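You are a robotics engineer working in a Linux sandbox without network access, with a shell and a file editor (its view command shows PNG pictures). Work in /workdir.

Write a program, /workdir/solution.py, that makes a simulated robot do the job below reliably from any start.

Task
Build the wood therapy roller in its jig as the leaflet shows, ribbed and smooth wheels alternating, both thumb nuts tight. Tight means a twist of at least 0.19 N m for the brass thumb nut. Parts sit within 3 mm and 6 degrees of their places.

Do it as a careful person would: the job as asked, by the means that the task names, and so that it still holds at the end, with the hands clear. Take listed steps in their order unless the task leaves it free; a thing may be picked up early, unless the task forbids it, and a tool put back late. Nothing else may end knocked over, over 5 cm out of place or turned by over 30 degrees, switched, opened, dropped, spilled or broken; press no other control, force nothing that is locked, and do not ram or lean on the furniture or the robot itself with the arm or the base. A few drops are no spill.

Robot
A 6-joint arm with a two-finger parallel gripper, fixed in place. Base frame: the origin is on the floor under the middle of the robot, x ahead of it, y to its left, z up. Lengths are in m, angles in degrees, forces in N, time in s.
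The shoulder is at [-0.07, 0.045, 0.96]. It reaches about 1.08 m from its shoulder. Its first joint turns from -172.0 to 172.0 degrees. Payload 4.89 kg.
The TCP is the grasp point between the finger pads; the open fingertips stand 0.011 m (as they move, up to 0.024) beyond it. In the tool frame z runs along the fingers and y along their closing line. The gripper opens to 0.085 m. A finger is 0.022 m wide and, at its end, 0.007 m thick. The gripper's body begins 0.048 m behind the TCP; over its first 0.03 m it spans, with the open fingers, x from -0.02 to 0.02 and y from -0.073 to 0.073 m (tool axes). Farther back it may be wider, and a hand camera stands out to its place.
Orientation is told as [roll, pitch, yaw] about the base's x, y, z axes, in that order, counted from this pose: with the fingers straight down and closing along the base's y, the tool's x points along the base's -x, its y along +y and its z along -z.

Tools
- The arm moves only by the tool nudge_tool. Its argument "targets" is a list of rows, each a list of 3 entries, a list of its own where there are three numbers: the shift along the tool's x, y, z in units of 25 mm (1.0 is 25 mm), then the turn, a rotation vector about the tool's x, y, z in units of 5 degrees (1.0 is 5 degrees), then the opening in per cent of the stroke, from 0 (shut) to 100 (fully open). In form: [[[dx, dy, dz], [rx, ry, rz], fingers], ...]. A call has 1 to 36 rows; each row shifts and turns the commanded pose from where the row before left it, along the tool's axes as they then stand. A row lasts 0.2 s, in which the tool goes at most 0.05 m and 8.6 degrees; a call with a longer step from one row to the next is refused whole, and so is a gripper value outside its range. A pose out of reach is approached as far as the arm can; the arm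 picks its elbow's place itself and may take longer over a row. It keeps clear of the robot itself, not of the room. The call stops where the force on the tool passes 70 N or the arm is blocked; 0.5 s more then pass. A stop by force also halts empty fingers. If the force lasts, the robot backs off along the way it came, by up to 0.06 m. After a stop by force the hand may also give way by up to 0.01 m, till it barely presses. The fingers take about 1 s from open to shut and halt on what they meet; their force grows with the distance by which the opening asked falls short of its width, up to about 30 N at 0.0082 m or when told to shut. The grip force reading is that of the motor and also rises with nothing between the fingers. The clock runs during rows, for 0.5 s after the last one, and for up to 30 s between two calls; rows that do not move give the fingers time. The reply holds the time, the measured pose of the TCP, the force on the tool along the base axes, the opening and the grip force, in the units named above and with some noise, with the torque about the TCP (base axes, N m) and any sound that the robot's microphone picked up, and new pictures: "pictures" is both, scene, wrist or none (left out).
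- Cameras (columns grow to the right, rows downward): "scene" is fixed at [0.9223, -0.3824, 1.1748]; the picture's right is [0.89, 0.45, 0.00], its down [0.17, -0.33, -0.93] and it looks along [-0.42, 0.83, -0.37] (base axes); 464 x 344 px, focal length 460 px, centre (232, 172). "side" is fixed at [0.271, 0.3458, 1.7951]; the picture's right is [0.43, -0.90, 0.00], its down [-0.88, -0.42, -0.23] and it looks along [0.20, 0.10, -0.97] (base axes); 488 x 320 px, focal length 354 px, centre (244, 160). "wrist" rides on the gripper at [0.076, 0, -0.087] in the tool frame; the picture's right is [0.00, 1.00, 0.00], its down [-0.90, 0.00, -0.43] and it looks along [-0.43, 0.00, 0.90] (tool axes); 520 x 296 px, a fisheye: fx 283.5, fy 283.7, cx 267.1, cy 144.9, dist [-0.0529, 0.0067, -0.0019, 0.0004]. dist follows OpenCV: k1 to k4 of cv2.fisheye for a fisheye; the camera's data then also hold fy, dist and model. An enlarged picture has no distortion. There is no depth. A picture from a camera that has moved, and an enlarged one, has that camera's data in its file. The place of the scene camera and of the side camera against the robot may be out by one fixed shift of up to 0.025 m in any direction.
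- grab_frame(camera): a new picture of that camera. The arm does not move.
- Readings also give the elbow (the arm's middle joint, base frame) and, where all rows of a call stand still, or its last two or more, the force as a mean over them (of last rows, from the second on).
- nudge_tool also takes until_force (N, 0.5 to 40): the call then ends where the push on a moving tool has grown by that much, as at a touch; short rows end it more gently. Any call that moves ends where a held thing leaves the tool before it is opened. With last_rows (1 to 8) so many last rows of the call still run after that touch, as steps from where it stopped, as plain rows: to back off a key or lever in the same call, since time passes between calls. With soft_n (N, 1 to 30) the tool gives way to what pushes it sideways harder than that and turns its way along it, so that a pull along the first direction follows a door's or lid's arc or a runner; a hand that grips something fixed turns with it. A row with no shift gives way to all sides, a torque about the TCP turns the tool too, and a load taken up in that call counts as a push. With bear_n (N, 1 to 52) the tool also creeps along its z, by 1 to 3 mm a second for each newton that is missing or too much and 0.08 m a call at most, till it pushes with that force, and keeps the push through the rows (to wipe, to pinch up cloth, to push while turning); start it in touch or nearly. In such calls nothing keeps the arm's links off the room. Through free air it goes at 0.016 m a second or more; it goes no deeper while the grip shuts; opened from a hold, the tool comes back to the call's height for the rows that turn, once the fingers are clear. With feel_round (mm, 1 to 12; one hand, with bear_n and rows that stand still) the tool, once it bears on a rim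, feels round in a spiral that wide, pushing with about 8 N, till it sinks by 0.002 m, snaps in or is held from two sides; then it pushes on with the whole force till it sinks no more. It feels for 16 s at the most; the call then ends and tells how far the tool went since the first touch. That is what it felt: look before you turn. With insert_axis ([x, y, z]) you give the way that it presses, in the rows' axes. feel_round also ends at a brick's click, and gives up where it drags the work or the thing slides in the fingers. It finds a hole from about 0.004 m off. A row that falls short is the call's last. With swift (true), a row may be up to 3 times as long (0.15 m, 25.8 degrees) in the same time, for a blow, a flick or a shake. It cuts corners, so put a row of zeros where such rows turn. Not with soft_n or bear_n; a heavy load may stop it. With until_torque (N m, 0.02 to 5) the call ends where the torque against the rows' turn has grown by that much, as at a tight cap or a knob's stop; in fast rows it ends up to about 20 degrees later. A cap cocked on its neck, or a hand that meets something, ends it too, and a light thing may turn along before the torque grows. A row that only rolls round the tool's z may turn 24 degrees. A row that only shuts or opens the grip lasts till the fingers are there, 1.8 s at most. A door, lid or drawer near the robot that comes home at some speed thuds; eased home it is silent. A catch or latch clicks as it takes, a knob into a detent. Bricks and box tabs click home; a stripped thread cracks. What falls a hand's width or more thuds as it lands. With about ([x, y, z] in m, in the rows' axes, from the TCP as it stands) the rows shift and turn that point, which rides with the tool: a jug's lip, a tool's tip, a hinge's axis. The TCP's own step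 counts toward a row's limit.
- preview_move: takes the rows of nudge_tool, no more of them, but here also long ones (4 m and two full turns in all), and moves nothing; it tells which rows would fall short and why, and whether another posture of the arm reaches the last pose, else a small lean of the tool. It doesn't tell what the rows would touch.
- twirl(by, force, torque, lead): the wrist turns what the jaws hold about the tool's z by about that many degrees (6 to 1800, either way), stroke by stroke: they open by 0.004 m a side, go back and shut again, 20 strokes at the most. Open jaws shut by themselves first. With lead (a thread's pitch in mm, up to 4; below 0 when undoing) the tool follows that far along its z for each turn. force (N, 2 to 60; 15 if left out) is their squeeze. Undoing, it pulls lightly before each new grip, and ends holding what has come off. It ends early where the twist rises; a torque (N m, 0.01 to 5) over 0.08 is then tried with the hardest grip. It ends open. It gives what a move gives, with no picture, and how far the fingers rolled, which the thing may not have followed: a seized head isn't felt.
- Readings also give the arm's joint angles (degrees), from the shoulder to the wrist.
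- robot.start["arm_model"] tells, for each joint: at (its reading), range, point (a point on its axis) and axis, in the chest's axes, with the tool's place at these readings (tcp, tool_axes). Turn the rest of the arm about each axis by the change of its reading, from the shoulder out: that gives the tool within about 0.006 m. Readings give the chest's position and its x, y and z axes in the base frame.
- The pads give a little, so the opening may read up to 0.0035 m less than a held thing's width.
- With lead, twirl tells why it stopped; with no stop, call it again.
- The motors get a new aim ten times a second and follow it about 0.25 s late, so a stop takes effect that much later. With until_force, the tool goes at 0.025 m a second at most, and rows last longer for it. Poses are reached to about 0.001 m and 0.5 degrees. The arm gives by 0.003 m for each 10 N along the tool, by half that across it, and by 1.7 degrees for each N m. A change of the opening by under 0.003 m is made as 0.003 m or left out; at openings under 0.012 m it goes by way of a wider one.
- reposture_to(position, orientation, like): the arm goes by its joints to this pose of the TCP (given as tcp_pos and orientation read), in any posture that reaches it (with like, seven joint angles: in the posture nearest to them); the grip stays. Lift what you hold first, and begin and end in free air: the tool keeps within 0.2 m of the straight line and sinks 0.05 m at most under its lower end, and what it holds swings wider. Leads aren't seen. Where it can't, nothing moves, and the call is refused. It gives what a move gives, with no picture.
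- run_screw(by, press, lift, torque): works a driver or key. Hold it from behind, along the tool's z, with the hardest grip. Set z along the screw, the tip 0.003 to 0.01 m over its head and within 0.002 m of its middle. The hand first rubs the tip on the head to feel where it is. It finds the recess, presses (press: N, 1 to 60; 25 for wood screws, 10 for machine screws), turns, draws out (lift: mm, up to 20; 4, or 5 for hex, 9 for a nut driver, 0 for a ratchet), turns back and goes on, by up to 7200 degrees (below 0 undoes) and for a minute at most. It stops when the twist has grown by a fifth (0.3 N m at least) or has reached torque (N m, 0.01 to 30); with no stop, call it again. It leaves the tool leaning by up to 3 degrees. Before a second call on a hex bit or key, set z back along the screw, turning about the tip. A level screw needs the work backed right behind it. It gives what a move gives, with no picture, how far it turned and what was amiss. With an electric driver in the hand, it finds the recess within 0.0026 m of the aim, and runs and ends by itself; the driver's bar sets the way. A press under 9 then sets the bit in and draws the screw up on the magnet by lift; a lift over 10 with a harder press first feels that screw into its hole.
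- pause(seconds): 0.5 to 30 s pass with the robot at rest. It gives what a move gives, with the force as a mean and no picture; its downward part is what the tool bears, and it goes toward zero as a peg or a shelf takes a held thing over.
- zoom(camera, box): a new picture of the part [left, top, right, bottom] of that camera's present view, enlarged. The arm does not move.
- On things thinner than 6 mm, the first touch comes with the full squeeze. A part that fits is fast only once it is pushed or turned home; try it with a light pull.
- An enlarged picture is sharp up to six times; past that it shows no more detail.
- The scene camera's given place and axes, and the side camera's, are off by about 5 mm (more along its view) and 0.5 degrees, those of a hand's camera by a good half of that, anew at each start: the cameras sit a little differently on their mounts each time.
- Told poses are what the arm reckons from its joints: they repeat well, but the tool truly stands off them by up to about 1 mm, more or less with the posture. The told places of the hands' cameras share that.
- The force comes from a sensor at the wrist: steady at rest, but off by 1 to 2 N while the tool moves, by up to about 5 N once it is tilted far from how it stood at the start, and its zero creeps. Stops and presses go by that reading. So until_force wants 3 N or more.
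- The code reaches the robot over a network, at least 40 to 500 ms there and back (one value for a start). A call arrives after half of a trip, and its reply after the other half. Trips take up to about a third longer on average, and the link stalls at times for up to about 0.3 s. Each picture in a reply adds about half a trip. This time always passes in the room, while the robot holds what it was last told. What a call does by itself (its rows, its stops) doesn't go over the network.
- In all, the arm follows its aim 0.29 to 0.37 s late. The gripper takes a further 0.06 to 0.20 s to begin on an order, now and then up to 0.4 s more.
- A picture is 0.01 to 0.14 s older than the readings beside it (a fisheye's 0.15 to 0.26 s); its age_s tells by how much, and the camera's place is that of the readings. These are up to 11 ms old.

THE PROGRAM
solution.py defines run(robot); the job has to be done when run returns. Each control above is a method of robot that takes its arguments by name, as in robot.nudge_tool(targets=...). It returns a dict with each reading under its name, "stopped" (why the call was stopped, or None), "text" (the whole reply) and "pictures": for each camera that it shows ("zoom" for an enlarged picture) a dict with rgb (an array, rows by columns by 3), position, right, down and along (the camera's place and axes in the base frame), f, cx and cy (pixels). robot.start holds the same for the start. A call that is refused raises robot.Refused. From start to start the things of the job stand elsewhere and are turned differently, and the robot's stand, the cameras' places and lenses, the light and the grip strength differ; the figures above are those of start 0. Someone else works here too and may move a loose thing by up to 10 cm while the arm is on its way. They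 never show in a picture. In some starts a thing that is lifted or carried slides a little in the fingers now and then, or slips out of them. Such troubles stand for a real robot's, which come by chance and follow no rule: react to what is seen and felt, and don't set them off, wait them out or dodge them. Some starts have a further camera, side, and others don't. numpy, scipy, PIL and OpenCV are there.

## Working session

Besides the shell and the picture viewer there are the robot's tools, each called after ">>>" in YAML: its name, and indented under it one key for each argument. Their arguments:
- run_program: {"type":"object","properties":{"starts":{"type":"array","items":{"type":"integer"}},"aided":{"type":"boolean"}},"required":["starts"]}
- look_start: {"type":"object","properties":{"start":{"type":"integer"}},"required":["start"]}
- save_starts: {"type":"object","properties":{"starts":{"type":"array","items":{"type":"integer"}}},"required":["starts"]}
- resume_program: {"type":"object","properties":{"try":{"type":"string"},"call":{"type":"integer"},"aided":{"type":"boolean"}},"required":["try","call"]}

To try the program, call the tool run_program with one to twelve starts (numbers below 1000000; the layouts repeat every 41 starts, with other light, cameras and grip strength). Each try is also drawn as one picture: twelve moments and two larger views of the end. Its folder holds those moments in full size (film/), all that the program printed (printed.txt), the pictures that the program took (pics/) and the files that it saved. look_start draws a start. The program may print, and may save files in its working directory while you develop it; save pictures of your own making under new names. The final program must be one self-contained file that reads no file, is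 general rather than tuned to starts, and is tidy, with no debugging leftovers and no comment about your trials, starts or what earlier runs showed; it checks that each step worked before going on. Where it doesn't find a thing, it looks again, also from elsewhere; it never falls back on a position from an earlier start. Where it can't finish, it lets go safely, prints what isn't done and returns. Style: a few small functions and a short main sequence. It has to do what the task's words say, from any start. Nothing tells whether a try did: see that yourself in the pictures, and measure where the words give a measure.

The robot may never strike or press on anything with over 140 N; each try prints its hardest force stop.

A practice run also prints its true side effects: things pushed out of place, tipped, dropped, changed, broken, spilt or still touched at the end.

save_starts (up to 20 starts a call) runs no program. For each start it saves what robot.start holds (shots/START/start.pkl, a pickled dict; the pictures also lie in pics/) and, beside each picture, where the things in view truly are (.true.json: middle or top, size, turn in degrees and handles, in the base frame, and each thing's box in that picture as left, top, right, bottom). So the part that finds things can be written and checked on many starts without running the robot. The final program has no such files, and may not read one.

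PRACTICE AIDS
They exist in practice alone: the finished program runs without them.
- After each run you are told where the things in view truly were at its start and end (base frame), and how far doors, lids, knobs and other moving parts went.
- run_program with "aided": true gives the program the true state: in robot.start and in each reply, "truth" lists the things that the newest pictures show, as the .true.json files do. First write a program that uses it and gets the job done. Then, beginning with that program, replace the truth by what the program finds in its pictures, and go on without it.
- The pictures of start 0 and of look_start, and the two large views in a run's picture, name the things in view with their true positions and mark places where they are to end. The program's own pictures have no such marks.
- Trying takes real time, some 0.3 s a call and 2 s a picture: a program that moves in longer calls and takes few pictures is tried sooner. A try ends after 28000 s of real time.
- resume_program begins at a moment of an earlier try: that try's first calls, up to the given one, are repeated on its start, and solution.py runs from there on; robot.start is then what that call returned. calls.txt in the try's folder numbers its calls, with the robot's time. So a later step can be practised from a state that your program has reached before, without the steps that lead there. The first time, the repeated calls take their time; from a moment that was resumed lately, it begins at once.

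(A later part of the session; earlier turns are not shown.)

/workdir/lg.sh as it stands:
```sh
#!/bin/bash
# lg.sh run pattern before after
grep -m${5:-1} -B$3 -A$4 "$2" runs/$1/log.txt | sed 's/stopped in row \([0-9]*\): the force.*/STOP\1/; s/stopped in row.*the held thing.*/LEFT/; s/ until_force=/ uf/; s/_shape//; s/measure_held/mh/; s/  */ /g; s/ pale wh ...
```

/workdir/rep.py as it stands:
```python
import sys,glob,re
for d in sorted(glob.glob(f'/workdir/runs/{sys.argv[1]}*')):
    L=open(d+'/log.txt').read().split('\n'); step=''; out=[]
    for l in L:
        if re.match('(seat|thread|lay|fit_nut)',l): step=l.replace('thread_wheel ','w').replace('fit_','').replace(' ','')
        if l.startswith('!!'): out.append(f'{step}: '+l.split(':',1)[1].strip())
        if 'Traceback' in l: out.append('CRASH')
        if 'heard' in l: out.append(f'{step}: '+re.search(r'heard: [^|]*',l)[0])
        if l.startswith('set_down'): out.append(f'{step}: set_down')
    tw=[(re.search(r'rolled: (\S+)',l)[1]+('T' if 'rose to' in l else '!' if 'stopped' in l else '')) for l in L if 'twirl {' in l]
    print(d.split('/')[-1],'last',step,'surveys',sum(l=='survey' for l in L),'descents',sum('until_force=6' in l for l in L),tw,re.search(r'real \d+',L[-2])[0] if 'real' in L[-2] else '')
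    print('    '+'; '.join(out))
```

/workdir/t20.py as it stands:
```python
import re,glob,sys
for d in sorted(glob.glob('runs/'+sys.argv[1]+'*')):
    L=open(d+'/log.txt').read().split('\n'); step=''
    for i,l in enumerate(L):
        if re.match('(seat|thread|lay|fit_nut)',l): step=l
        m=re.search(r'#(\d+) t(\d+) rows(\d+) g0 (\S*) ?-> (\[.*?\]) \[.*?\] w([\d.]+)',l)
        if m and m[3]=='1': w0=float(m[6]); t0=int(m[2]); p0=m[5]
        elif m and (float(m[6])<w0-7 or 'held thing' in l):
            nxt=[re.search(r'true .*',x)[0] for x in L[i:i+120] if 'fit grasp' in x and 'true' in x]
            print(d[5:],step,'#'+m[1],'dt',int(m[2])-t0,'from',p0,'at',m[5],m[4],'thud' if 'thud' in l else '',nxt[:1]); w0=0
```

>>> run_program:
  starts: [1,13,11,12,14,15,16,17,18,19]
  aided: true

```text
start 1: the program ran to its end; ended at 1050 s after 431 calls; force stops 0; side effects: none; picture: runs/015_start1/film.png
truly, at the start (base frame, m): roller jig middle [0.709, 0.357, 0.751], turned -48.0 degrees; roller frame middle [0.885, 0.199, 0.805], turned 37.0 degrees; side bar middle [0.924, 0.147, 0.751], turned 37.0 degrees; ribbed pale wheel middle [0.511, 0.554, 0.754], turned -45.0 degrees; smooth dark wheel middle [0.407, 0.554, 0.754], turned -45.0 degrees; ribbed pale wheel middle [0.564, 0.711, 0.754], turned -45.0 degrees; smooth dark wheel middle [0.658, 0.607, 0.754], turned 149.0 degrees; ribbed pale wheel middle [0.511, 0.449, 0.754], turned -45.0 degrees; smooth dark wheel middle [0.687, 0.726, 0.75], turned 102.0 degrees; ribbed pale wheel middle [0.459, 0.501, 0.754], turned -45.0 degrees; smooth dark wheel middle [0.533, 0.625, 0.754], turned 53.0 degrees; ribbed pale wheel middle [0.616, 0.554, 0.754], turned -45.0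 degrees; smooth dark wheel middle [0.448, 0.605, 0.754], turned -157.0 degrees; ribbed pale wheel middle [0.616, 0.658, 0.754], turned -45.0 degrees; smooth dark wheel middle [0.575, 0.496, 0.754], turned 93.0 degrees; brass thumb nut middle [0.926, 0.079, 0.751], turned -53.0 degrees
truly, at the end (base frame, m): roller jig middle [0.709, 0.357, 0.751], turned -48.0 degrees; roller frame middle [0.709, 0.357, 0.816], turned 131.0 degrees; side bar middle [0.709, 0.357, 0.857], turned -49.0 degrees; ribbed pale wheel middle [0.692, 0.376, 0.799], turned -147.0 degrees; smooth dark wheel middle [0.692, 0.377, 0.779], turned -89.0 degrees; ribbed pale wheel middle [0.691, 0.376, 0.839], turned -98.0 degrees; smooth dark wheel middle [0.726, 0.338, 0.839], turned 60.0 degrees; ribbed pale wheel middle [0.725, 0.338, 0.779], turned 177.0 degrees; smooth dark wheel middle [0.657, 0.416, 0.839], turned 25.0 degrees; ribbed pale wheel middle [0.657, 0.416, 0.779], turned -150.0 degrees; smooth dark wheel middle [0.691, 0.377, 0.819], turned -48.0 degrees; ribbed pale wheel middle [0.725, 0.337, 0.819], turned -57.0 degrees; smooth dark wheel middle [0.658, 0.416, 0.799], turned 172.0 degrees; ribbed pale wheel middle [0.657, 0.416, 0.819], turned -156.0 degrees; smooth dark wheel middle [0.726, 0.337, 0.799], turned 93.0 degrees; brass thumb nut middle [0.76, 0.298, 0.872], turned -123.0 degrees

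start 13: the program ran to its end; ended at 1270 s after 559 calls; force stops 0; side effects: none; picture: runs/015_start13/film.png
truly, at the start (base frame, m): roller jig middle [0.734, 0.468, 0.751], turned -159.0 degrees; roller frame middle [0.872, 0.33, 0.805], turned 32.0 degrees; side bar middle [0.907, 0.275, 0.751], turned 32.0 degrees; ribbed pale wheel middle [0.476, 0.66, 0.754], turned -45.0 degrees; smooth dark wheel middle [0.371, 0.66, 0.754], turned -45.0 degrees; ribbed pale wheel middle [0.537, 0.827, 0.754], turned 126.0 degrees; smooth dark wheel middle [0.528, 0.712, 0.754], turned -45.0 degrees; ribbed pale wheel middle [0.476, 0.555, 0.754], turned -45.0 degrees; smooth dark wheel middle [0.632, 0.725, 0.754], turned 12.0 degrees; ribbed pale wheel middle [0.424, 0.607, 0.754], turned -45.0 degrees; smooth dark wheel middle [0.476, 0.764, 0.754], turned -45.0 degrees; ribbed pale wheel middle [0.581, 0.66, 0.754], turned -45.0 degrees; smooth dark wheel middle [0.424, 0.712, 0.754], turned -45.0 degrees; ribbed pale wheel middle [0.581, 0.764, 0.754], turned -45.0 degrees; smooth dark wheel middle [0.528, 0.607, 0.754], turned -45.0 degrees; brass thumb nut middle [0.903, 0.206, 0.751], turned -58.0 degrees
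truly, at the end (base frame, m): roller jig middle [0.734, 0.468, 0.751], turned -159.0 degrees; roller frame middle [0.733, 0.468, 0.816], turned -159.0 degrees; side bar middle [0.733, 0.468, 0.857], turned 21.0 degrees; ribbed pale wheel middle [0.709, 0.458, 0.799], turned -89.0 degrees; smooth dark wheel middle [0.709, 0.458, 0.779], turned -27.0 degrees; ribbed pale wheel middle [0.709, 0.458, 0.839], turned 96.0 degrees; smooth dark wheel middle [0.709, 0.459, 0.819], turned -81.0 degrees; ribbed pale wheel middle [0.758, 0.477, 0.779], turned -111.0 degrees; smooth dark wheel middle [0.66, 0.44, 0.839], turned 53.0 degrees; ribbed pale wheel middle [0.66, 0.44, 0.779], turned -91.0 degrees; smooth dark wheel middle [0.758, 0.477, 0.839], turned -6.0 degrees; ribbed pale wheel middle [0.757, 0.477, 0.819], turned -2.0 degrees; smooth dark wheel middle [0.66, 0.44, 0.799], turned -11.0 degrees; ribbed pale wheel middle [0.661, 0.44, 0.819], turned -42.0 degrees; smooth dark wheel middle [0.758, 0.477, 0.799], turned -6.0 degrees; brass thumb nut middle [0.806, 0.495, 0.872], turned -50.0 degrees

start 11: the program ran to its end; ended at 1007 s after 591 calls; force stops 0; side effects: none; picture: runs/015_start11/film.png
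truly, at the start (base frame, m): roller jig middle [0.616, 0.469, 0.751], turned -132.0 degrees; roller frame middle [0.745, 0.315, 0.805], turned 51.0 degrees; side bar middle [0.796, 0.274, 0.751], turned 51.0 degrees; ribbed pale wheel middle [0.417, 0.673, 0.754], turned -152.0 degrees; smooth dark wheel middle [0.304, 0.663, 0.754], turned -45.0 degrees; ribbed pale wheel middle [0.461, 0.82, 0.754], turned -45.0 degrees; smooth dark wheel middle [0.479, 0.718, 0.754], turned -139.0 degrees; ribbed pale wheel middle [0.409, 0.559, 0.754], turned -45.0 degrees; smooth dark wheel middle [0.566, 0.716, 0.754], turned -45.0 degrees; ribbed pale wheel middle [0.345, 0.598, 0.754], turned 137.0 degrees; smooth dark wheel middle [0.409, 0.768, 0.754], turned -45.0 degrees; ribbed pale wheel middle [0.513, 0.663, 0.754], turned -45.0 degrees; smooth dark wheel middle [0.356, 0.715, 0.754], turned -45.0 degrees; ribbed pale wheel middle [0.513, 0.768, 0.754], turned -45.0 degrees; smooth dark wheel middle [0.461, 0.611, 0.754], turned -45.0 degrees; brass thumb nut middle [0.814, 0.208, 0.751], turned -39.0 degrees
truly, at the end (base frame, m): roller jig middle [0.616, 0.469, 0.751], turned -132.0 degrees; roller frame middle [0.616, 0.469, 0.816], turned 48.0 degrees; side bar middle [0.615, 0.469, 0.857], turned 48.0 degrees; ribbed pale wheel middle [0.633, 0.488, 0.799], turned -171.0 degrees; smooth dark wheel middle [0.633, 0.488, 0.779], turned -8.0 degrees; ribbed pale wheel middle [0.633, 0.488, 0.839], turned -70.0 degrees; smooth dark wheel middle [0.633, 0.489, 0.819], turned -151.0 degrees; ribbed pale wheel middle [0.598, 0.45, 0.779], turned -72.0 degrees; smooth dark wheel middle [0.668, 0.527, 0.839], turned -1.0 degrees; ribbed pale wheel middle [0.668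, 0.527, 0.779], turned 143.0 degrees; smooth dark wheel middle [0.598, 0.45, 0.839], turned -123.0 degrees; ribbed pale wheel middle [0.598, 0.451, 0.819], turned 12.0 degrees; smooth dark wheel middle [0.668, 0.527, 0.799], turned 15.0 degrees; ribbed pale wheel middle [0.668, 0.527, 0.819], turned -61.0 degrees; smooth dark wheel middle [0.598, 0.45, 0.799], turned 13.0 degrees; brass thumb nut middle [0.668, 0.527, 0.871], turned -89.0 degrees

start 12: the program ran to its end; ended at 1190 s after 481 calls; force stops 0; side effects: none; picture: runs/015_start12/film.png
truly, at the start (base frame, m): roller jig middle [0.711, 0.413, 0.751], turned 40.0 degrees; roller frame middle [0.878, 0.219, 0.805], turned 31.0 degrees; side bar middle [0.911, 0.163, 0.751], turned 31.0 degrees; ribbed pale wheel middle [0.516, 0.565, 0.754], turned -46.0 degrees; smooth dark wheel middle [0.397, 0.565, 0.754], turned -139.0 degrees; ribbed pale wheel middle [0.57, 0.721, 0.754], turned -46.0 degrees; smooth dark wheel middle [0.613, 0.662, 0.754], turned 96.0 degrees; ribbed pale wheel middle [0.515, 0.46, 0.754], turned -46.0 degrees; smooth dark wheel middle [0.659, 0.611, 0.754], turned 155.0 degrees; ribbed pale wheel middle [0.463, 0.513, 0.754], turned -46.0 degrees; smooth dark wheel middle [0.508, 0.672, 0.754], turned 151.0 degrees; ribbed pale wheel middle [0.621, 0.564, 0.754], turned -46.0 degrees; smooth dark wheel middle [0.464, 0.618, 0.754], turned -46.0 degrees; ribbed pale wheel middle [0.705, 0.714, 0.75], turned -64.0 degrees; smooth dark wheel middle [0.568, 0.512, 0.754], turned -46.0 degrees; brass thumb nut middle [0.906, 0.094, 0.751], turned -59.0 degrees
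truly, at the end (base frame, m): roller jig middle [0.711, 0.413, 0.751], turned 40.0 degrees; roller frame middle [0.711, 0.413, 0.816], turned 39.0 degrees; side bar middle [0.711, 0.413, 0.857], turned 40.0 degrees; ribbed pale wheel middle [0.73, 0.429, 0.799], turned -60.0 degrees; smooth dark wheel middle [0.73, 0.429, 0.779], turned -135.0 degrees; ribbed pale wheel middle [0.771, 0.462, 0.819], turned -9.0 degrees; smooth dark wheel middle [0.771, 0.462, 0.839], turned 86.0 degrees; ribbed pale wheel middle [0.691, 0.396, 0.779], turned -8.0 degrees; smooth dark wheel middle [0.691, 0.397, 0.839], turned 159.0 degrees; ribbed pale wheel middle [0.771, 0.462, 0.779], turned -63.0 degrees; smooth dark wheel middle [0.731, 0.429, 0.819], turned 53.0 degrees; ribbed pale wheel middle [0.691, 0.397, 0.819], turned -103.0 degrees; smooth dark wheel middle [0.771, 0.462, 0.799], turned -136.0 degrees; ribbed pale wheel middle [0.73, 0.429, 0.839], turned -12.0 degrees; smooth dark wheel middle [0.691, 0.397, 0.799], turned 18.0 degrees; brass thumb nut middle [0.771, 0.462, 0.871], turned -54.0 degrees

start 14: the program ran to its end; ended at 1113 s after 434 calls; force stops 0; side effects: none; picture: runs/015_start14/film.png
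truly, at the start (base frame, m): roller jig middle [0.604, 0.45, 0.751], turned 130.0 degrees; roller frame middle [0.751, 0.252, 0.805], turned 48.0 degrees; side bar middle [0.8, 0.208, 0.751], turned 48.0 degrees; ribbed pale wheel middle [0.37, 0.624, 0.754], turned -45.0 degrees; smooth dark wheel middle [0.265, 0.624, 0.754], turned -45.0 degrees; ribbed pale wheel middle [0.438, 0.779, 0.754], turned 35.0 degrees; smooth dark wheel middle [0.422, 0.677, 0.754], turned -45.0 degrees; ribbed pale wheel middle [0.37, 0.52, 0.754], turned -45.0 degrees; smooth dark wheel middle [0.564, 0.774, 0.75], turned 109.0 degrees; ribbed pale wheel middle [0.317, 0.572, 0.754], turned -45.0 degrees; smooth dark wheel middle [0.369, 0.751, 0.754], turned -143.0 degrees; ribbed pale wheel middle [0.521, 0.694, 0.754], turned 38.0 degrees; smooth dark wheel middle [0.33, 0.697, 0.754], turned 127.0 degrees; ribbed pale wheel middle [0.474, 0.729, 0.754], turned -45.0 degrees; smooth dark wheel middle [0.422, 0.572, 0.754], turned -45.0 degrees; brass thumb nut middle [0.815, 0.141, 0.751], turned -42.0 degrees
truly, at the end (base frame, m): roller jig middle [0.604, 0.45, 0.751], turned 130.0 degrees; roller frame middle [0.603, 0.45, 0.816], turned 129.0 degrees; side bar middle [0.603, 0.45, 0.857], turned -51.0 degrees; ribbed pale wheel middle [0.586, 0.471, 0.799], turned 23.0 degrees; smooth dark wheel middle [0.586, 0.47, 0.779], turned 88.0 degrees; ribbed pale wheel middle [0.587, 0.47, 0.839], turned 110.0 degrees; smooth dark wheel middle [0.586, 0.471, 0.819], turned 22.0 degrees; ribbed pale wheel middle [0.62, 0.43, 0.779], turned -174.0 degrees; smooth dark wheel middle [0.554, 0.511, 0.839], turned -149.0 degrees; ribbed pale wheel middle [0.554, 0.51, 0.779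], turned 21.0 degrees; smooth dark wheel middle [0.62, 0.43, 0.839], turned 28.0 degrees; ribbed pale wheel middle [0.62, 0.43, 0.819], turned -16.0 degrees; smooth dark wheel middle [0.554, 0.51, 0.799], turned 148.0 degrees; ribbed pale wheel middle [0.554, 0.511, 0.819], turned 4.0 degrees; smooth dark wheel middle [0.62, 0.43, 0.799], turned -74.0 degrees; brass thumb nut middle [0.554, 0.511, 0.871], turned -3.0 degrees

start 15: the program ran to its end; ended at 1009 s after 401 calls; force stops 0; side effects: none; picture: runs/015_start15/film.png
truly, at the start (base frame, m): roller jig middle [0.709, 0.399, 0.751], turned 78.0 degrees; roller frame middle [0.846, 0.191, 0.805], turned 45.0 degrees; side bar middle [0.893, 0.145, 0.751], turned 45.0 degrees; ribbed pale wheel middle [0.516, 0.572, 0.754], turned -45.0 degrees; smooth dark wheel middle [0.411, 0.572, 0.754], turned -45.0 degrees; ribbed pale wheel middle [0.568, 0.729, 0.754], turned -45.0 degrees; smooth dark wheel middle [0.568, 0.624, 0.754], turned -45.0 degrees; ribbed pale wheel middle [0.516, 0.467, 0.754], turned -45.0 degrees; smooth dark wheel middle [0.673, 0.624, 0.754], turned -45.0 degrees; ribbed pale wheel middle [0.477, 0.523, 0.754], turned -112.0 degrees; smooth dark wheel middle [0.516, 0.676, 0.754], turned -45.0 degrees; ribbed pale wheel middle [0.62, 0.572, 0.754], turned -45.0 degrees; smooth dark wheel middle [0.463, 0.624, 0.754], turned -45.0 degrees; ribbed pale wheel middle [0.62, 0.676, 0.754], turned -45.0 degrees; smooth dark wheel middle [0.568, 0.519, 0.754], turned -45.0 degrees; brass thumb nut middle [0.905, 0.077, 0.751], turned -45.0 degrees
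truly, at the end (base frame, m): roller jig middle [0.709, 0.399, 0.751], turned 78.0 degrees; roller frame middle [0.708, 0.399, 0.816], turned 78.0 degrees; side bar middle [0.708, 0.399, 0.857], turned 78.0 degrees; ribbed pale wheel middle [0.714, 0.424, 0.799], turned -25.0 degrees; smooth dark wheel middle [0.714, 0.424, 0.779], turned 45.0 degrees; ribbed pale wheel middle [0.714, 0.424, 0.839], turned 27.0 degrees; smooth dark wheel middle [0.725, 0.475, 0.799], turned -22.0 degrees; ribbed pale wheel middle [0.703, 0.373, 0.779], turned 32.0 degrees; smooth dark wheel middle [0.703, 0.374, 0.839], turned 28.0 degrees; ribbed pale wheel middle [0.725, 0.475, 0.779], turned -97.0 degrees; smooth dark wheel middle [0.714, 0.424, 0.819], turned 41.0 degrees; ribbed pale wheel middle [0.703, 0.373, 0.819], turned 43.0 degrees; smooth dark wheel middle [0.703, 0.373, 0.799], turned 45.0 degrees; ribbed pale wheel middle [0.724, 0.475, 0.819], turned -16.0 degrees; smooth dark wheel middle [0.724, 0.475, 0.839], turned -20.0 degrees; brass thumb nut middle [0.725, 0.475, 0.871], turned -26.0 degrees

start 16: the program ran to its end; ended at 1062 s after 451 calls; force stops 0; side effects: none; picture: runs/015_start16/film.png
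truly, at the start (base frame, m): roller jig middle [0.683, 0.393, 0.751], turned -140.0 degrees; roller frame middle [0.857, 0.278, 0.805], turned 20.0 degrees; side bar middle [0.879, 0.217, 0.751], turned 20.0 degrees; ribbed pale wheel middle [0.476, 0.589, 0.754], turned -45.0 degrees; smooth dark wheel middle [0.371, 0.589, 0.754], turned -45.0 degrees; ribbed pale wheel middle [0.536, 0.758, 0.754], turned 164.0 degrees; smooth dark wheel middle [0.528, 0.641, 0.754], turned -45.0 degrees; ribbed pale wheel middle [0.476, 0.484, 0.754], turned -45.0 degrees; smooth dark wheel middle [0.643, 0.557, 0.75], turned 88.0 degrees; ribbed pale wheel middle [0.424, 0.537, 0.754], turned -45.0 degrees; smooth dark wheel middle [0.472, 0.704, 0.754], turned 86.0 degrees; ribbed pale wheel middle [0.581, 0.589, 0.754], turned -45.0 degrees; smooth dark wheel middle [0.424, 0.641, 0.754], turned -45.0 degrees; ribbed pale wheel middle [0.653, 0.762, 0.75], turned 164.0 degrees; smooth dark wheel middle [0.538, 0.521, 0.754], turned 55.0 degrees; brass thumb nut middle [0.86, 0.151, 0.751], turned -70.0 degrees
truly, at the end (base frame, m): roller jig middle [0.683, 0.393, 0.751], turned -140.0 degrees; roller frame middle [0.683, 0.393, 0.816], turned -140.0 degrees; side bar middle [0.683, 0.393, 0.857], turned 40.0 degrees; ribbed pale wheel middle [0.663, 0.376, 0.799], turned -62.0 degrees; smooth dark wheel middle [0.663, 0.376, 0.779], turned -2.0 degrees; ribbed pale wheel middle [0.623, 0.343, 0.819], turned 166.0 degrees; smooth dark wheel middle [0.663, 0.376, 0.819], turned -66.0 degrees; ribbed pale wheel middle [0.703, 0.409, 0.779], turned -82.0 degrees; smooth dark wheel middle [0.703, 0.409, 0.839], turned -5.0 degrees; ribbed pale wheel middle [0.623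, 0.343, 0.779], turned -70.0 degrees; smooth dark wheel middle [0.623, 0.343, 0.839], turned -13.0 degrees; ribbed pale wheel middle [0.703, 0.41, 0.819], turned 4.0 degrees; smooth dark wheel middle [0.623, 0.343, 0.799], turned 3.0 degrees; ribbed pale wheel middle [0.663, 0.376, 0.839], turned 149.0 degrees; smooth dark wheel middle [0.703, 0.409, 0.799], turned -38.0 degrees; brass thumb nut middle [0.742, 0.443, 0.872], turned -50.0 degrees

start 17: the program ran to its end; ended at 1036 s after 416 calls; force stops 0; side effects: none; picture: runs/015_start17/film.png
truly, at the start (base frame, m): roller jig middle [0.683, 0.38, 0.751], turned -135.0 degrees; roller frame middle [0.851, 0.19, 0.805], turned 50.0 degrees; side bar middle [0.9, 0.148, 0.751], turned 50.0 degrees; ribbed pale wheel middle [0.526, 0.554, 0.754], turned -45.0 degrees; smooth dark wheel middle [0.414, 0.561, 0.754], turned -43.0 degrees; ribbed pale wheel middle [0.573, 0.733, 0.754], turned 137.0 degrees; smooth dark wheel middle [0.69, 0.696, 0.75], turned 38.0 degrees; ribbed pale wheel middle [0.523, 0.46, 0.754], turned -43.0 degrees; smooth dark wheel middle [0.674, 0.622, 0.754], turned -43.0 degrees; ribbed pale wheel middle [0.468, 0.51, 0.754], turned -43.0 degrees; smooth dark wheel middle [0.522, 0.691, 0.754], turned 52.0 degrees; ribbed pale wheel middle [0.569, 0.619, 0.754], turned 56.0 degrees; smooth dark wheel middle [0.465, 0.615, 0.754], turned -43.0 degrees; ribbed pale wheel middle [0.62, 0.673, 0.754], turned -43.0 degrees; smooth dark wheel middle [0.574, 0.498, 0.754], turned -123.0 degrees; brass thumb nut middle [0.917, 0.082, 0.751], turned -40.0 degrees
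truly, at the end (base frame, m): roller jig middle [0.683, 0.38, 0.751], turned -136.0 degrees; roller frame middle [0.682, 0.38, 0.816], turned 44.0 degrees; side bar middle [0.683, 0.38, 0.857], turned 44.0 degrees; ribbed pale wheel middle [0.701, 0.398, 0.799], turned -53.0 degrees; smooth dark wheel middle [0.702, 0.398, 0.779], turned 4.0 degrees; ribbed pale wheel middle [0.702, 0.398, 0.839], turned 116.0 degrees; smooth dark wheel middle [0.738, 0.434, 0.839], turned 44.0 degrees; ribbed pale wheel middle [0.664, 0.362, 0.779], turned -85.0 degrees; smooth dark wheel middle [0.664, 0.362, 0.839], turned -84.0 degrees; ribbed pale wheel middle [0.739, 0.434, 0.779], turned -60.0 degrees; smooth dark wheel middle [0.702, 0.398, 0.819], turned 117.0 degrees; ribbed pale wheel middle [0.664, 0.362, 0.819], turned 44.0 degrees; smooth dark wheel middle [0.739, 0.434, 0.799], turned 8.0 degrees; ribbed pale wheel middle [0.739, 0.434, 0.819], turned -50.0 degrees; smooth dark wheel middle [0.664, 0.362, 0.799], turned -41.0 degrees; brass thumb nut middle [0.626, 0.326, 0.872], turned -33.0 degrees

start 18: the program ran to its end; ended at 1101 s after 549 calls; force stops 0; side effects: none; picture: runs/015_start18/film.png
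truly, at the start (base frame, m): roller jig middle [0.704, 0.436, 0.751], turned 50.0 degrees; roller frame middle [0.882, 0.247, 0.805], turned 56.0 degrees; side bar middle [0.936, 0.211, 0.751], turned 56.0 degrees; ribbed pale wheel middle [0.511, 0.624, 0.754], turned -45.0 degrees; smooth dark wheel middle [0.407, 0.624, 0.754], turned -45.0 degrees; ribbed pale wheel middle [0.564, 0.781, 0.754], turned -45.0 degrees; smooth dark wheel middle [0.564, 0.677, 0.754], turned -45.0 degrees; ribbed pale wheel middle [0.511, 0.52, 0.754], turned -45.0 degrees; smooth dark wheel middle [0.668, 0.677, 0.754], turned -45.0 degrees; ribbed pale wheel middle [0.459, 0.572, 0.754], turned -45.0 degrees; smooth dark wheel middle [0.511, 0.729, 0.754], turned -45.0 degrees; ribbed pale wheel middle [0.616, 0.624, 0.754], turned -45.0 degrees; smooth dark wheel middle [0.459, 0.677, 0.754], turned -45.0 degrees; ribbed pale wheel middle [0.629, 0.737, 0.754], turned 12.0 degrees; smooth dark wheel middle [0.564, 0.572, 0.754], turned -45.0 degrees; brass thumb nut middle [0.96, 0.147, 0.751], turned -34.0 degrees
truly, at the end (base frame, m): roller jig middle [0.704, 0.436, 0.751], turned 50.0 degrees; roller frame middle [0.704, 0.437, 0.816], turned 50.0 degrees; side bar middle [0.703, 0.437, 0.857], turned 50.0 degrees; ribbed pale wheel middle [0.721, 0.457, 0.799], turned -52.0 degrees; smooth dark wheel middle [0.72, 0.457, 0.779], turned 8.0 degrees; ribbed pale wheel middle [0.754, 0.497, 0.819], turned -71.0 degrees; smooth dark wheel middle [0.721, 0.457, 0.819], turned -48.0 degrees; ribbed pale wheel middle [0.687, 0.417, 0.779], turned -73.0 degrees; smooth dark wheel middle [0.754, 0.497, 0.839], turned -72.0 degrees; ribbed pale wheel middle [0.753, 0.497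, 0.779], turned -57.0 degrees; smooth dark wheel middle [0.687, 0.417, 0.839], turned 14.0 degrees; ribbed pale wheel middle [0.687, 0.418, 0.819], turned 16.0 degrees; smooth dark wheel middle [0.754, 0.497, 0.799], turned 9.0 degrees; ribbed pale wheel middle [0.72, 0.457, 0.839], turned 15.0 degrees; smooth dark wheel middle [0.687, 0.417, 0.799], turned 25.0 degrees; brass thumb nut middle [0.754, 0.497, 0.871], turned -42.0 degrees

start 19: the program ran to its end; ended at 1055 s after 419 calls; force stops 0; side effects: none; picture: runs/015_start19/film.png
truly, at the start (base frame, m): roller jig middle [0.586, 0.445, 0.751], turned 33.0 degrees; roller frame middle [0.76, 0.27, 0.805], turned 39.0 degrees; side bar middle [0.801, 0.219, 0.751], turned 39.0 degrees; ribbed pale wheel middle [0.405, 0.648, 0.754], turned 15.0 degrees; smooth dark wheel middle [0.265, 0.624, 0.754], turned -45.0 degrees; ribbed pale wheel middle [0.432, 0.781, 0.754], turned -40.0 degrees; smooth dark wheel middle [0.57, 0.623, 0.75], turned 66.0 degrees; ribbed pale wheel middle [0.37, 0.52, 0.754], turned -45.0 degrees; smooth dark wheel middle [0.527, 0.677, 0.754], turned -45.0 degrees; ribbed pale wheel middle [0.317, 0.572, 0.754], turned -45.0 degrees; smooth dark wheel middle [0.37, 0.729, 0.754], turned -45.0 degrees; ribbed pale wheel middle [0.474, 0.624, 0.754], turned -45.0 degrees; smooth dark wheel middle [0.317, 0.677, 0.754], turned -45.0 degrees; ribbed pale wheel middle [0.474, 0.729, 0.754], turned -45.0 degrees; smooth dark wheel middle [0.422, 0.572, 0.754], turned -45.0 degrees; brass thumb nut middle [0.805, 0.151, 0.751], turned -51.0 degrees
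truly, at the end (base frame, m): roller jig middle [0.586, 0.445, 0.751], turned 33.0 degrees; roller frame middle [0.587, 0.445, 0.816], turned -148.0 degrees; side bar middle [0.586, 0.445, 0.857], turned 32.0 degrees; ribbed pale wheel middle [0.564, 0.432, 0.799], turned -7.0 degrees; smooth dark wheel middle [0.565, 0.432, 0.779], turned -11.0 degrees; ribbed pale wheel middle [0.565, 0.431, 0.839], turned -52.0 degrees; smooth dark wheel middle [0.608, 0.459, 0.839], turned -39.0 degrees; ribbed pale wheel middle [0.609, 0.459, 0.779], turned -91.0 degrees; smooth dark wheel middle [0.521, 0.404, 0.839], turned -18.0 degrees; ribbed pale wheel middle [0.52, 0.404, 0.779], turned -66.0 degrees; smooth dark wheel middle [0.564, 0.431, 0.819], turned -148.0 degrees; ribbed pale wheel middle [0.609, 0.46, 0.819], turned -2.0 degrees; smooth dark wheel middle [0.521, 0.404, 0.799], turned -116.0 degrees; ribbed pale wheel middle [0.521, 0.403, 0.819], turned -80.0 degrees; smooth dark wheel middle [0.609, 0.459, 0.799], turned -149.0 degrees; brass thumb nut middle [0.653, 0.486, 0.872], turned -42.0 degrees
```

```bash
cd /workdir && python rep.py 015 && python t20.py 015 | sed 's/  */ /g'
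```

```text
015_start1 last nut3 surveys 3 descents 16 ['990.0', '900.0', '281.0T', '980.0', '900.0', '685.0T'] real 2039
    w33: set_down; nut3: set_down
015_start11 last nut3 surveys 2 descents 16 ['1070.0', '900.0', '256.0T', '1070.0', '900.0', '647.0T'] real 1963
    nut3: the thumb nut is out of reach
015_start12 last nut3 surveys 4 descents 20 ['1070.0', '900.0', '227.0T', '1070.0', '900.0', '573.0T'] real 2225
    w32: set_down; nut0: set_down
015_start13 last nut3 surveys 8 descents 16 ['1050.0', '900.0', '248.0T', '1050.0', '900.0', '631.0T'] real 2195
    w23: set_down; w32: set_down; w33: set_down; nut3: set_down
015_start14 last nut3 surveys 3 descents 21 ['980.0', '900.0', '302.0T', '1150.0', '900.0', '586.0T'] real 2159
    w33: set_down; nut0: the fingers missed the thumb nut
015_start15 last nut3 surveys 2 descents 17 ['1110.0', '900.0', '182.0T', '1100.0', '900.0', '567.0T'] real 1995
    w11: the smooth wheel has been moved
015_start16 last nut3 surveys 3 descents 17 ['1070.0', '900.0', '229.0T', '1070.0', '900.0', '654.0T'] real 2010
    seat_frame: it slipped out of the fingers; w32: set_down; w32: the ribbed wheel has slid in the fingers; w32: set_down
015_start17 last nut3 surveys 2 descents 16 ['1080.0', '900.0', '205.0T', '1070.0', '900.0', '663.0T'] real 2047
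    w33: set_down
015_start18 last nut3 surveys 6 descents 18 ['1080.0', '900.0', '200.0T', '1070.0', '900.0', '561.0T'] real 2187
    w23: set_down; w32: set_down; nut0: set_down
015_start19 last nut3 surveys 1 descents 27 ['1050.0', '900.0', '249.0T', '1060.0', '900.0', '683.0T'] real 2044
    seat_frame: the frame does not go into its place; seat_frame: set_down
015_start16 seat_frame #25 dt 3 from [857.7 278.2 841.6] at [857.1 278.6 919.3] ['true roller frame d=[ 0.1 -0. ] dz=0.7 yaw19 tilt0']
```

View /workdir/runs/015_start13/film.png

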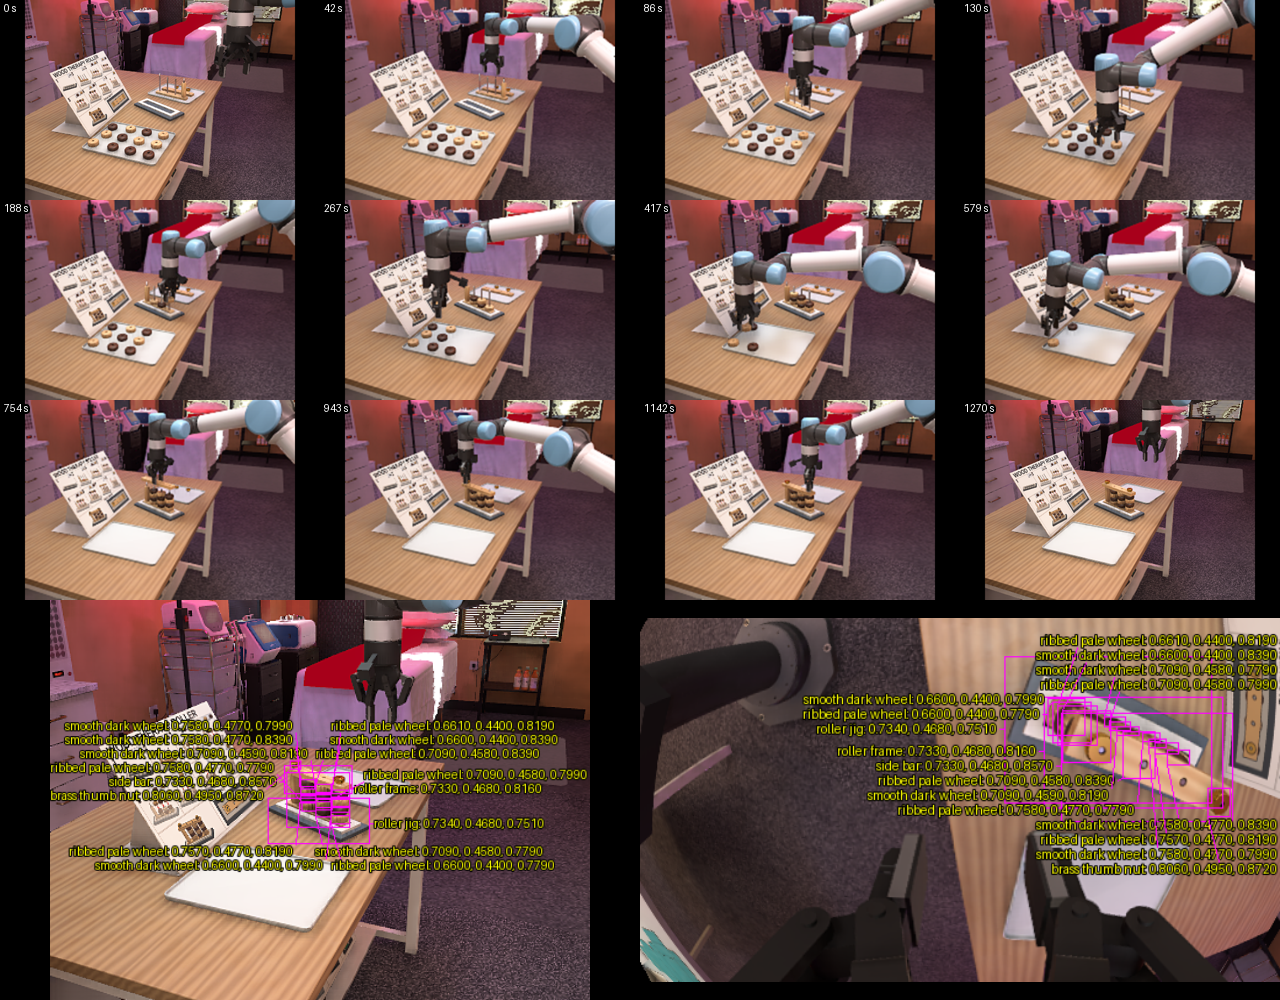

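```bash
cd /workdir && grep -A14 "fit_nut 3" runs/015_start11/log.txt | sed 's/_shape//; s/  */ /g' | cut -c1-170; echo ----; ./lg.sh 015_start14 "missed the" 16 0; echo ----; grep -A32 "^seat_frame" runs/015_start19/log.txt | head -34 | sed 's/stopped in row \([0-9]*\): the force.*/STOP\1/; s/ until_force=/ uf/; s/_shape//; s/measure_held/mh/; s/  */ /g' | cut -c1-170
```

```text
fit_nut 3
 #343 t712 rows13 g100 -> [655.7 560.3 920.2] [0.0, 0.2, 111.1] w85.1 F[0.4, -1.2, -0.4] 
 #345 t718 rows21 g100 -> [698.6 510.6 919.9] [0.1, 0.2, -29.2] w85.1 F[0.9, -0.9, -0.6] 
 fit fit_nut stud [344, 346] [667.1 528.2 755.2 y48.4 t0.1] q0.95 step [-0.5 1.3 -0.3] true ribbed pale wheel d=[ 0.1 -0.8] dz=-13.8 yaw144 tilt0
 #367 t724 rows12 g100 -> [711.9 621.6 919.5] [-0.2, 0.0, 43.5] w85.1 F[0.7, -1.2, -0.2] 
 fit match nut [368] [901.0 801.0 743.0 y0.0 t0.0] q0.00 step [0. 0. 0.] true ribbed pale wheel d=[234. 272.] dz=-26.0 yaw144 tilt0
 fit match nut [368] [895.5 833.0 743.5 y-0.0 t0.0] q0.54 step [-0.3 0. 0.5] true ribbed pale wheel d=[228.5 304. ] dz=-25.5 yaw144 tilt0
 fit inspect nut [368] [895.0 832.5 744.0 y-0.0 t0.0] q0.53 step [-0.5 -0.6 -0. ] true ribbed pale wheel d=[228. 303.5] dz=-25.0 yaw144 tilt0
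!! FAILED in fit_nut : the thumb nut is out of reach
recover
 #521 t750 rows1 g100 -> [711.9 621.5 919.6] [-0.2, 0.0, 43.4] w85.1 F[0.5, -1.3, -0.3] 
 #523 t751 rows2 g100 -> [711.9 621.5 919.5] [-0.2, 0.0, 43.4] w85.1 F[0.6, -1.3, -0.4] 
 #524 t753 rows7 g100 -> [604.9 458.5 960.5] [0.0, -0.2, 40.4] w85.1 F[0.2, -1.2, -0.5] 
 fit jig_in_place jig [525] [615.8 469.1 740.1 y48.4 t0.0] q0.50 step [ 0. -0.1 0.1] true roller jig d=[-0.2 0.1] dz=0.1 yaw-132 tilt0
 #526 t756 rows9 g100 -> [621. 468. 979.5] [0.1, 0.2, -12.0] w85.1 F[0.5, -0.6, -0.7] 
--
fit_nut 3
 #530 t763 rows5 g100 -> [655.1 560.9 920.2] [-0.1, 0.2, 110.8] w85.1 F[0.6, -0.8, -0.7] 
 #532 t768 rows21 g100 -> [698.1 510.6 919.9] [0.2, 0.2, -28.9] w85.1 F[0.4, -1.4, -0.4] 
 fit fit_nut stud [531, 533] [666.8 528.0 756.0 y48.4 t0.0] q0.82 step [-0.4 0.2 -0.3] true ribbed pale wheel d=[-0.2 -1. ] dz=-13.0 yaw144 tilt0
 #554 t775 rows12 g100 -> [710.9 621.7 920. ] [-0.2, 0.1, 43.7] w85.1 F[0.7, -1.1, -0.7] 
 fit match nut [555] [900.1 802.3 743.4 y-0.0 t0.0] q0.04 step [-0.9 1.3 0.4] true ribbed pale wheel d=[233.1 273.3] dz=-25.6 yaw144 tilt0
 fit match nut [555] [895.5 832.1 743.4 y-0.0 t0.0] q0.46 step [-0.3 -0.1 0.4] true ribbed pale wheel d=[228.5 303.1] dz=-25.6 yaw144 tilt0
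survey
 #556 t779 rows15 g100 -> [ 263.5 500.1 1080.9] [0.2, -0.2, 68.0] w85.1 F[1.3, -1.0, -0.5] 
 #558 t781 rows8 g100 -> [ 452. 580.7 1079.2] [0.2, 0.2, 56.1] w85.1 F[0.3, -1.0, -0.2] 
 #560 t784 rows9 g100 -> [ 484. 331.8 1080.6] [-0.3, 0.1, 38.1] w85.1 F[0.4, -0.5, -0.5] 
 #562 t786 rows7 g100 -> [ 671.7 297.2 1080.3] [0.0, -0.2, 25.5] w85.1 F[0.7, -1.1, -0.3] 
 candidates [(814, 208), (810, 896)]
 #564 t790 rows9 g100 -> [837. 215.8 919.7] [0.2, -0.1, 15.6] w85.1 F[0.6, -0.8, -0.4] 
 fit match nut [565] [814.5 208.1 744.3 y-0.0 t0.0] q0.80 step [0.5 0.1 1.3] true brass thumb nut d=[0.5 0.1] dz=0.3 yaw-39 tilt0
----
 #343 t604 rows15 g100 -> [645.7 422.9 919.5] [0.2, -0.1, 103.3] w84.7 F[0.7, 0.0, -0.5] 
 #345 t609 rows21 g100 -> [681.4 369.3 919.4] [0.3, 0.0, -36.7] w84.7 F[0.0, 1.1, -0.4] 
 fit fit_nut stud [344, 346] [653.9 390.0 754.3 y129.7 t0.1] q0.98 step [ 0. -0.4 -1. ] true ribbed d=[ 32.9 -39. ] dz=-14.7 yaw-174 tilt0
 candidates [(816, 140), (869, 200)]
 #347 t612 rows9 g100 -> [839.7 144.1 920.2] [0.0, 0.1, 10.6] w84.7 F[0.5, -0.2, 0.2] 
 fit match nut [348] [815.9 141.5 739.1 y-0.0 t0.0] q1.00 step [-0.1 1.5 -3.9] true brass thumb nut d=[0.9 0.5] dz=-4.9 yaw-42 tilt0
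 fit match nut [348] [815.9 141.5 739.1 y-0.0 t0.0] q1.00 step [ 0.7 -0.5 -3.9] true brass thumb nut d=[0.9 0.5] dz=-4.9 yaw-42 tilt0
 fit inspect nut [348] [815.1 141.3 744.0 y-0.0 t0.0] q0.96 step [-0.8 -0.1 -0. ] true brass thumb nut d=[0.1 0.3] dz=-0.0 yaw-42 tilt0
 #349 t615 rows5 g46 -> [815.3 142.1 919.7] [0.0, -0.1, -9.6] w39.1 F[1.0, 0.6, 0.4] 
 #350 t620 rows12 g46 uf5 -> [815.1 140.6 820.4] [0.0, -0.1, -9.6] w39.1 F[-0.2, -0.4, -0.5] 
 fit match nut [351] [816.4 141.0 741.1 y-0.0 t0.0] q1.00 step [ 1.3 -0.3 -2.8] true brass thumb nut d=[ 1.4 -0. ] dz=-2.9 yaw-42 tilt0
 fit match nut [351] [816.4 141.0 741.2 y-0.0 t0.0] q1.00 step [ 1.3 -0.3 -2.8] true brass thumb nut d=[1.4 0. ] dz=-2.8 yaw-42 tilt0
 fit grasp nut [348, 351] [815.0 141.3 743.8 y-0.0 t0.0] q0.97 step [-0. -0. -0.1] true brass thumb nut d=[0. 0.3] dz=-0.2 yaw-42 tilt0
 #352 t622 rows6 g46 uf5 -> [814.5 141.8 784.8] [0.0, -0.1, -9.1] w39.1 F[-0.3, -0.4, -0.2] 
 #353 t624 rows4 g46 uf5 -> [815. 140.8 770. ] [-0.2, 0.3, -9.5] w39.1 F[-0.1, 0.4, -0.1] 
 #354 t626 rows1 g0 -> [815.1 140.9 770. ] [-0.1, 0.2, -9.4] w0.0 F[-0.3, 0.6, -0.3] 
!! FAILED in fit_nut : the fingers missed the thumb nut
----
seat_frame
 candidates [(761, 270)]
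 #15 t35 rows27 g100 -> [741. 294. 958.8] [0.1, 0.2, -50.6] w85.2 F[-1.5, 0.1, -0.7] 
 fit match frame [16] [759.3 269.7 744.9 y39.3 t0.0] q0.69 step [-1.2 1.1 3. ] true roller frame d=[-0.7 -0.3] dz=0.9 yaw39 tilt0
 fit match frame [16] [759.4 269.7 744.9 y-140.8 t0.0] q0.59 step [ 1.2 -1.1 2.9] true roller frame d=[-0.6 -0.3] dz=0.9 yaw39 tilt0
 #17 t37 rows5 g87 -> [759.6 269. 920.1] [0.0, -0.3, -51.1] w74.4 F[-1.6, 1.1, -0.1] 
 #18 t40 rows5 g87 uf5 -> [759. 269.8 891.3] [0.1, 0.2, -50.6] w74.4 F[-1.2, 0.0, -0.5] 
 fit match frame [19] [759.3 269.9 744.8 y39.1 t0.1] q0.72 step [ 0.1 0.2 -0.1] true roller frame d=[-0.7 -0.1] dz=0.8 yaw39 tilt0
 fit match frame [19] [759.3 270.0 744.8 y-140.9 t0.1] q0.61 step [-0.1 -0.2 -0.1] true roller frame d=[-0.7 -0. ] dz=0.8 yaw39 tilt0
 fit grasp frame [16, 19] [759.3 269.8 744.9 y39.2 t0.1] q0.69 step [ 0. 0.1 -0. ] true roller frame d=[-0.7 -0.2] dz=0.9 yaw39 tilt0
 #20 t42 rows6 g87 uf5 -> [758.9 269.9 856.5] [0.1, 0.2, -50.6] w74.4 F[-0.8, 0.2, -0.1] 
 #21 t44 rows4 g87 uf5 -> [759.7 270. 840.7] [0.0, -0.3, -50.6] w74.4 F[-1.6, 0.4, -0.6] 
 #22 t46 rows1 g0 -> [759.8 270.2 841.1] [-0.2, -0.2, -50.9] w60.1 F[-0.9, 0.2, -0.6] 
 fit mh frame [23] [759.2 269.8 744.8 y39.1 t0.0] q0.74 step [-0.3 0.5 0.1] true roller frame d=[-0.8 -0.2] dz=0.8 yaw39 tilt0
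 #24 t48 rows5 g0 -> [759.5 270.3 871. ] [-0.2, -0.2, -50.9] w60.1 F[-1.0, 0.6, -3.3] 
 #25 t50 rows4 g0 -> [759.8 270.3 920.3] [-0.2, -0.2, -50.9] w60.1 F[-1.3, 0.0, -2.4] 
 #26 t56 rows29 g0 -> [585.1 444.5 878.5] [-0.1, -0.1, 122.6] w60.1 F[-1.1, -0.2, -2.6] 
 fit jig_in_place jig [27] [586.3 444.3 740.4 y32.7 t0.0] q0.65 step [ 0.3 -0.2 0.4] true roller jig d=[ 0.3 -0.7] dz=0.4 yaw33 tilt0
 fit mh frame [28] [585.5 443.6 782.5 y-147.5 t0.0] q0.84 step [-0. 0.1 0.2] true roller frame d=[ 0.5 -0.4] dz=1.5 yaw-148 tilt0
 fit mh frame [28] [585.5 443.6 782.5 y-147.5 t0.0] q0.84 step [-0. 0.1 4.2] true roller frame d=[ 0.5 -0.4] dz=1.5 yaw-148 tilt0
 fit mh frame [28] [585.5 443.6 782.5 y-147.5 t0.0] q0.84 step [-0.1 0.1 -3.8] true roller frame d=[ 0.5 -0.4] dz=1.5 yaw-148 tilt0
 #29 t59 rows4 g0 uf5 -> [585. 444.6 862.6] [-0.1, -0.1, 122.6] w60.1 F[-0.9, 0.8, -1.8] 
 #30 t60 rows4 g0 uf6 -> [584.7 444.3 857.2] [0.0, -0.2, 122.7] w60.5 F[-1.3, 0.0, -3.2] STOP3
 #31 t61 rows2 g0 -> [585.1 444.5 861.3] [0.0, -0.2, 122.7] w60.5 F[-0.8, 0.4, -3.8] 
 fit mh frame [32] [583.8 443.1 766.5 y-147.6 t1.4] q0.86 step [ 1.8 -0.1 1. ] true roller frame d=[-1.2 -0.9] dz=3.5 yaw-148 tilt1
 fit mh frame [32] [585.2 442.4 761.2 y-147.2 t1.6] q0.54 step [ 1. 1.2 -0.4] true roller frame d=[ 0.2 -1.6] dz=-1.8 yaw-148 tilt1
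 fit mh frame [32] [583.8 443.1 766.6 y-147.6 t1.4] q0.86 step [ 1.8 -0.1 -3. ] true roller frame d=[-1.2 -0.9] dz=3.6 yaw-148 tilt1
 #33 t63 rows2 g0 uf5 -> [584.9 444.5 862.4] [-1.4, 0.3, 123.3] w60.5 F[-0.6, 0.3, -3.2] 
 #34 t64 rows4 g0 uf6 -> [584.6 444.6 858.4] [-1.4, 0.2, 123.3] w60.5 F[-1.0, 1.0, -1.7] STOP2
 #35 t66 rows2 g0 -> [584.5 444.7 862.6] [-1.4, 0.2, 123.3] w60.5 F[-1.1, 1.4, -3.2] 
 fit mh frame [36] [585.6 443.8 767.6 y-147.1 t0.0] q0.85 step [-0.1 -0.1 -0.1] true roller frame d=[ 0.6 -1.2] dz=1.6 yaw-147 tilt0
 fit mh frame [36] [585.6 443.8 767.6 y-147.1 t0.0] q0.84 step [-0.1 -0.1 3.9] true roller frame d=[ 0.6 -1.2] dz=1.6 yaw-147 tilt0
 fit mh frame [36] [585.6 443.8 767.6 y-147.1 t0.0] q0.85 step [-0.1 -0.1 -4. ] true roller frame d=[ 0.6 -1.2] dz=1.6 yaw-147 tilt0
--
```

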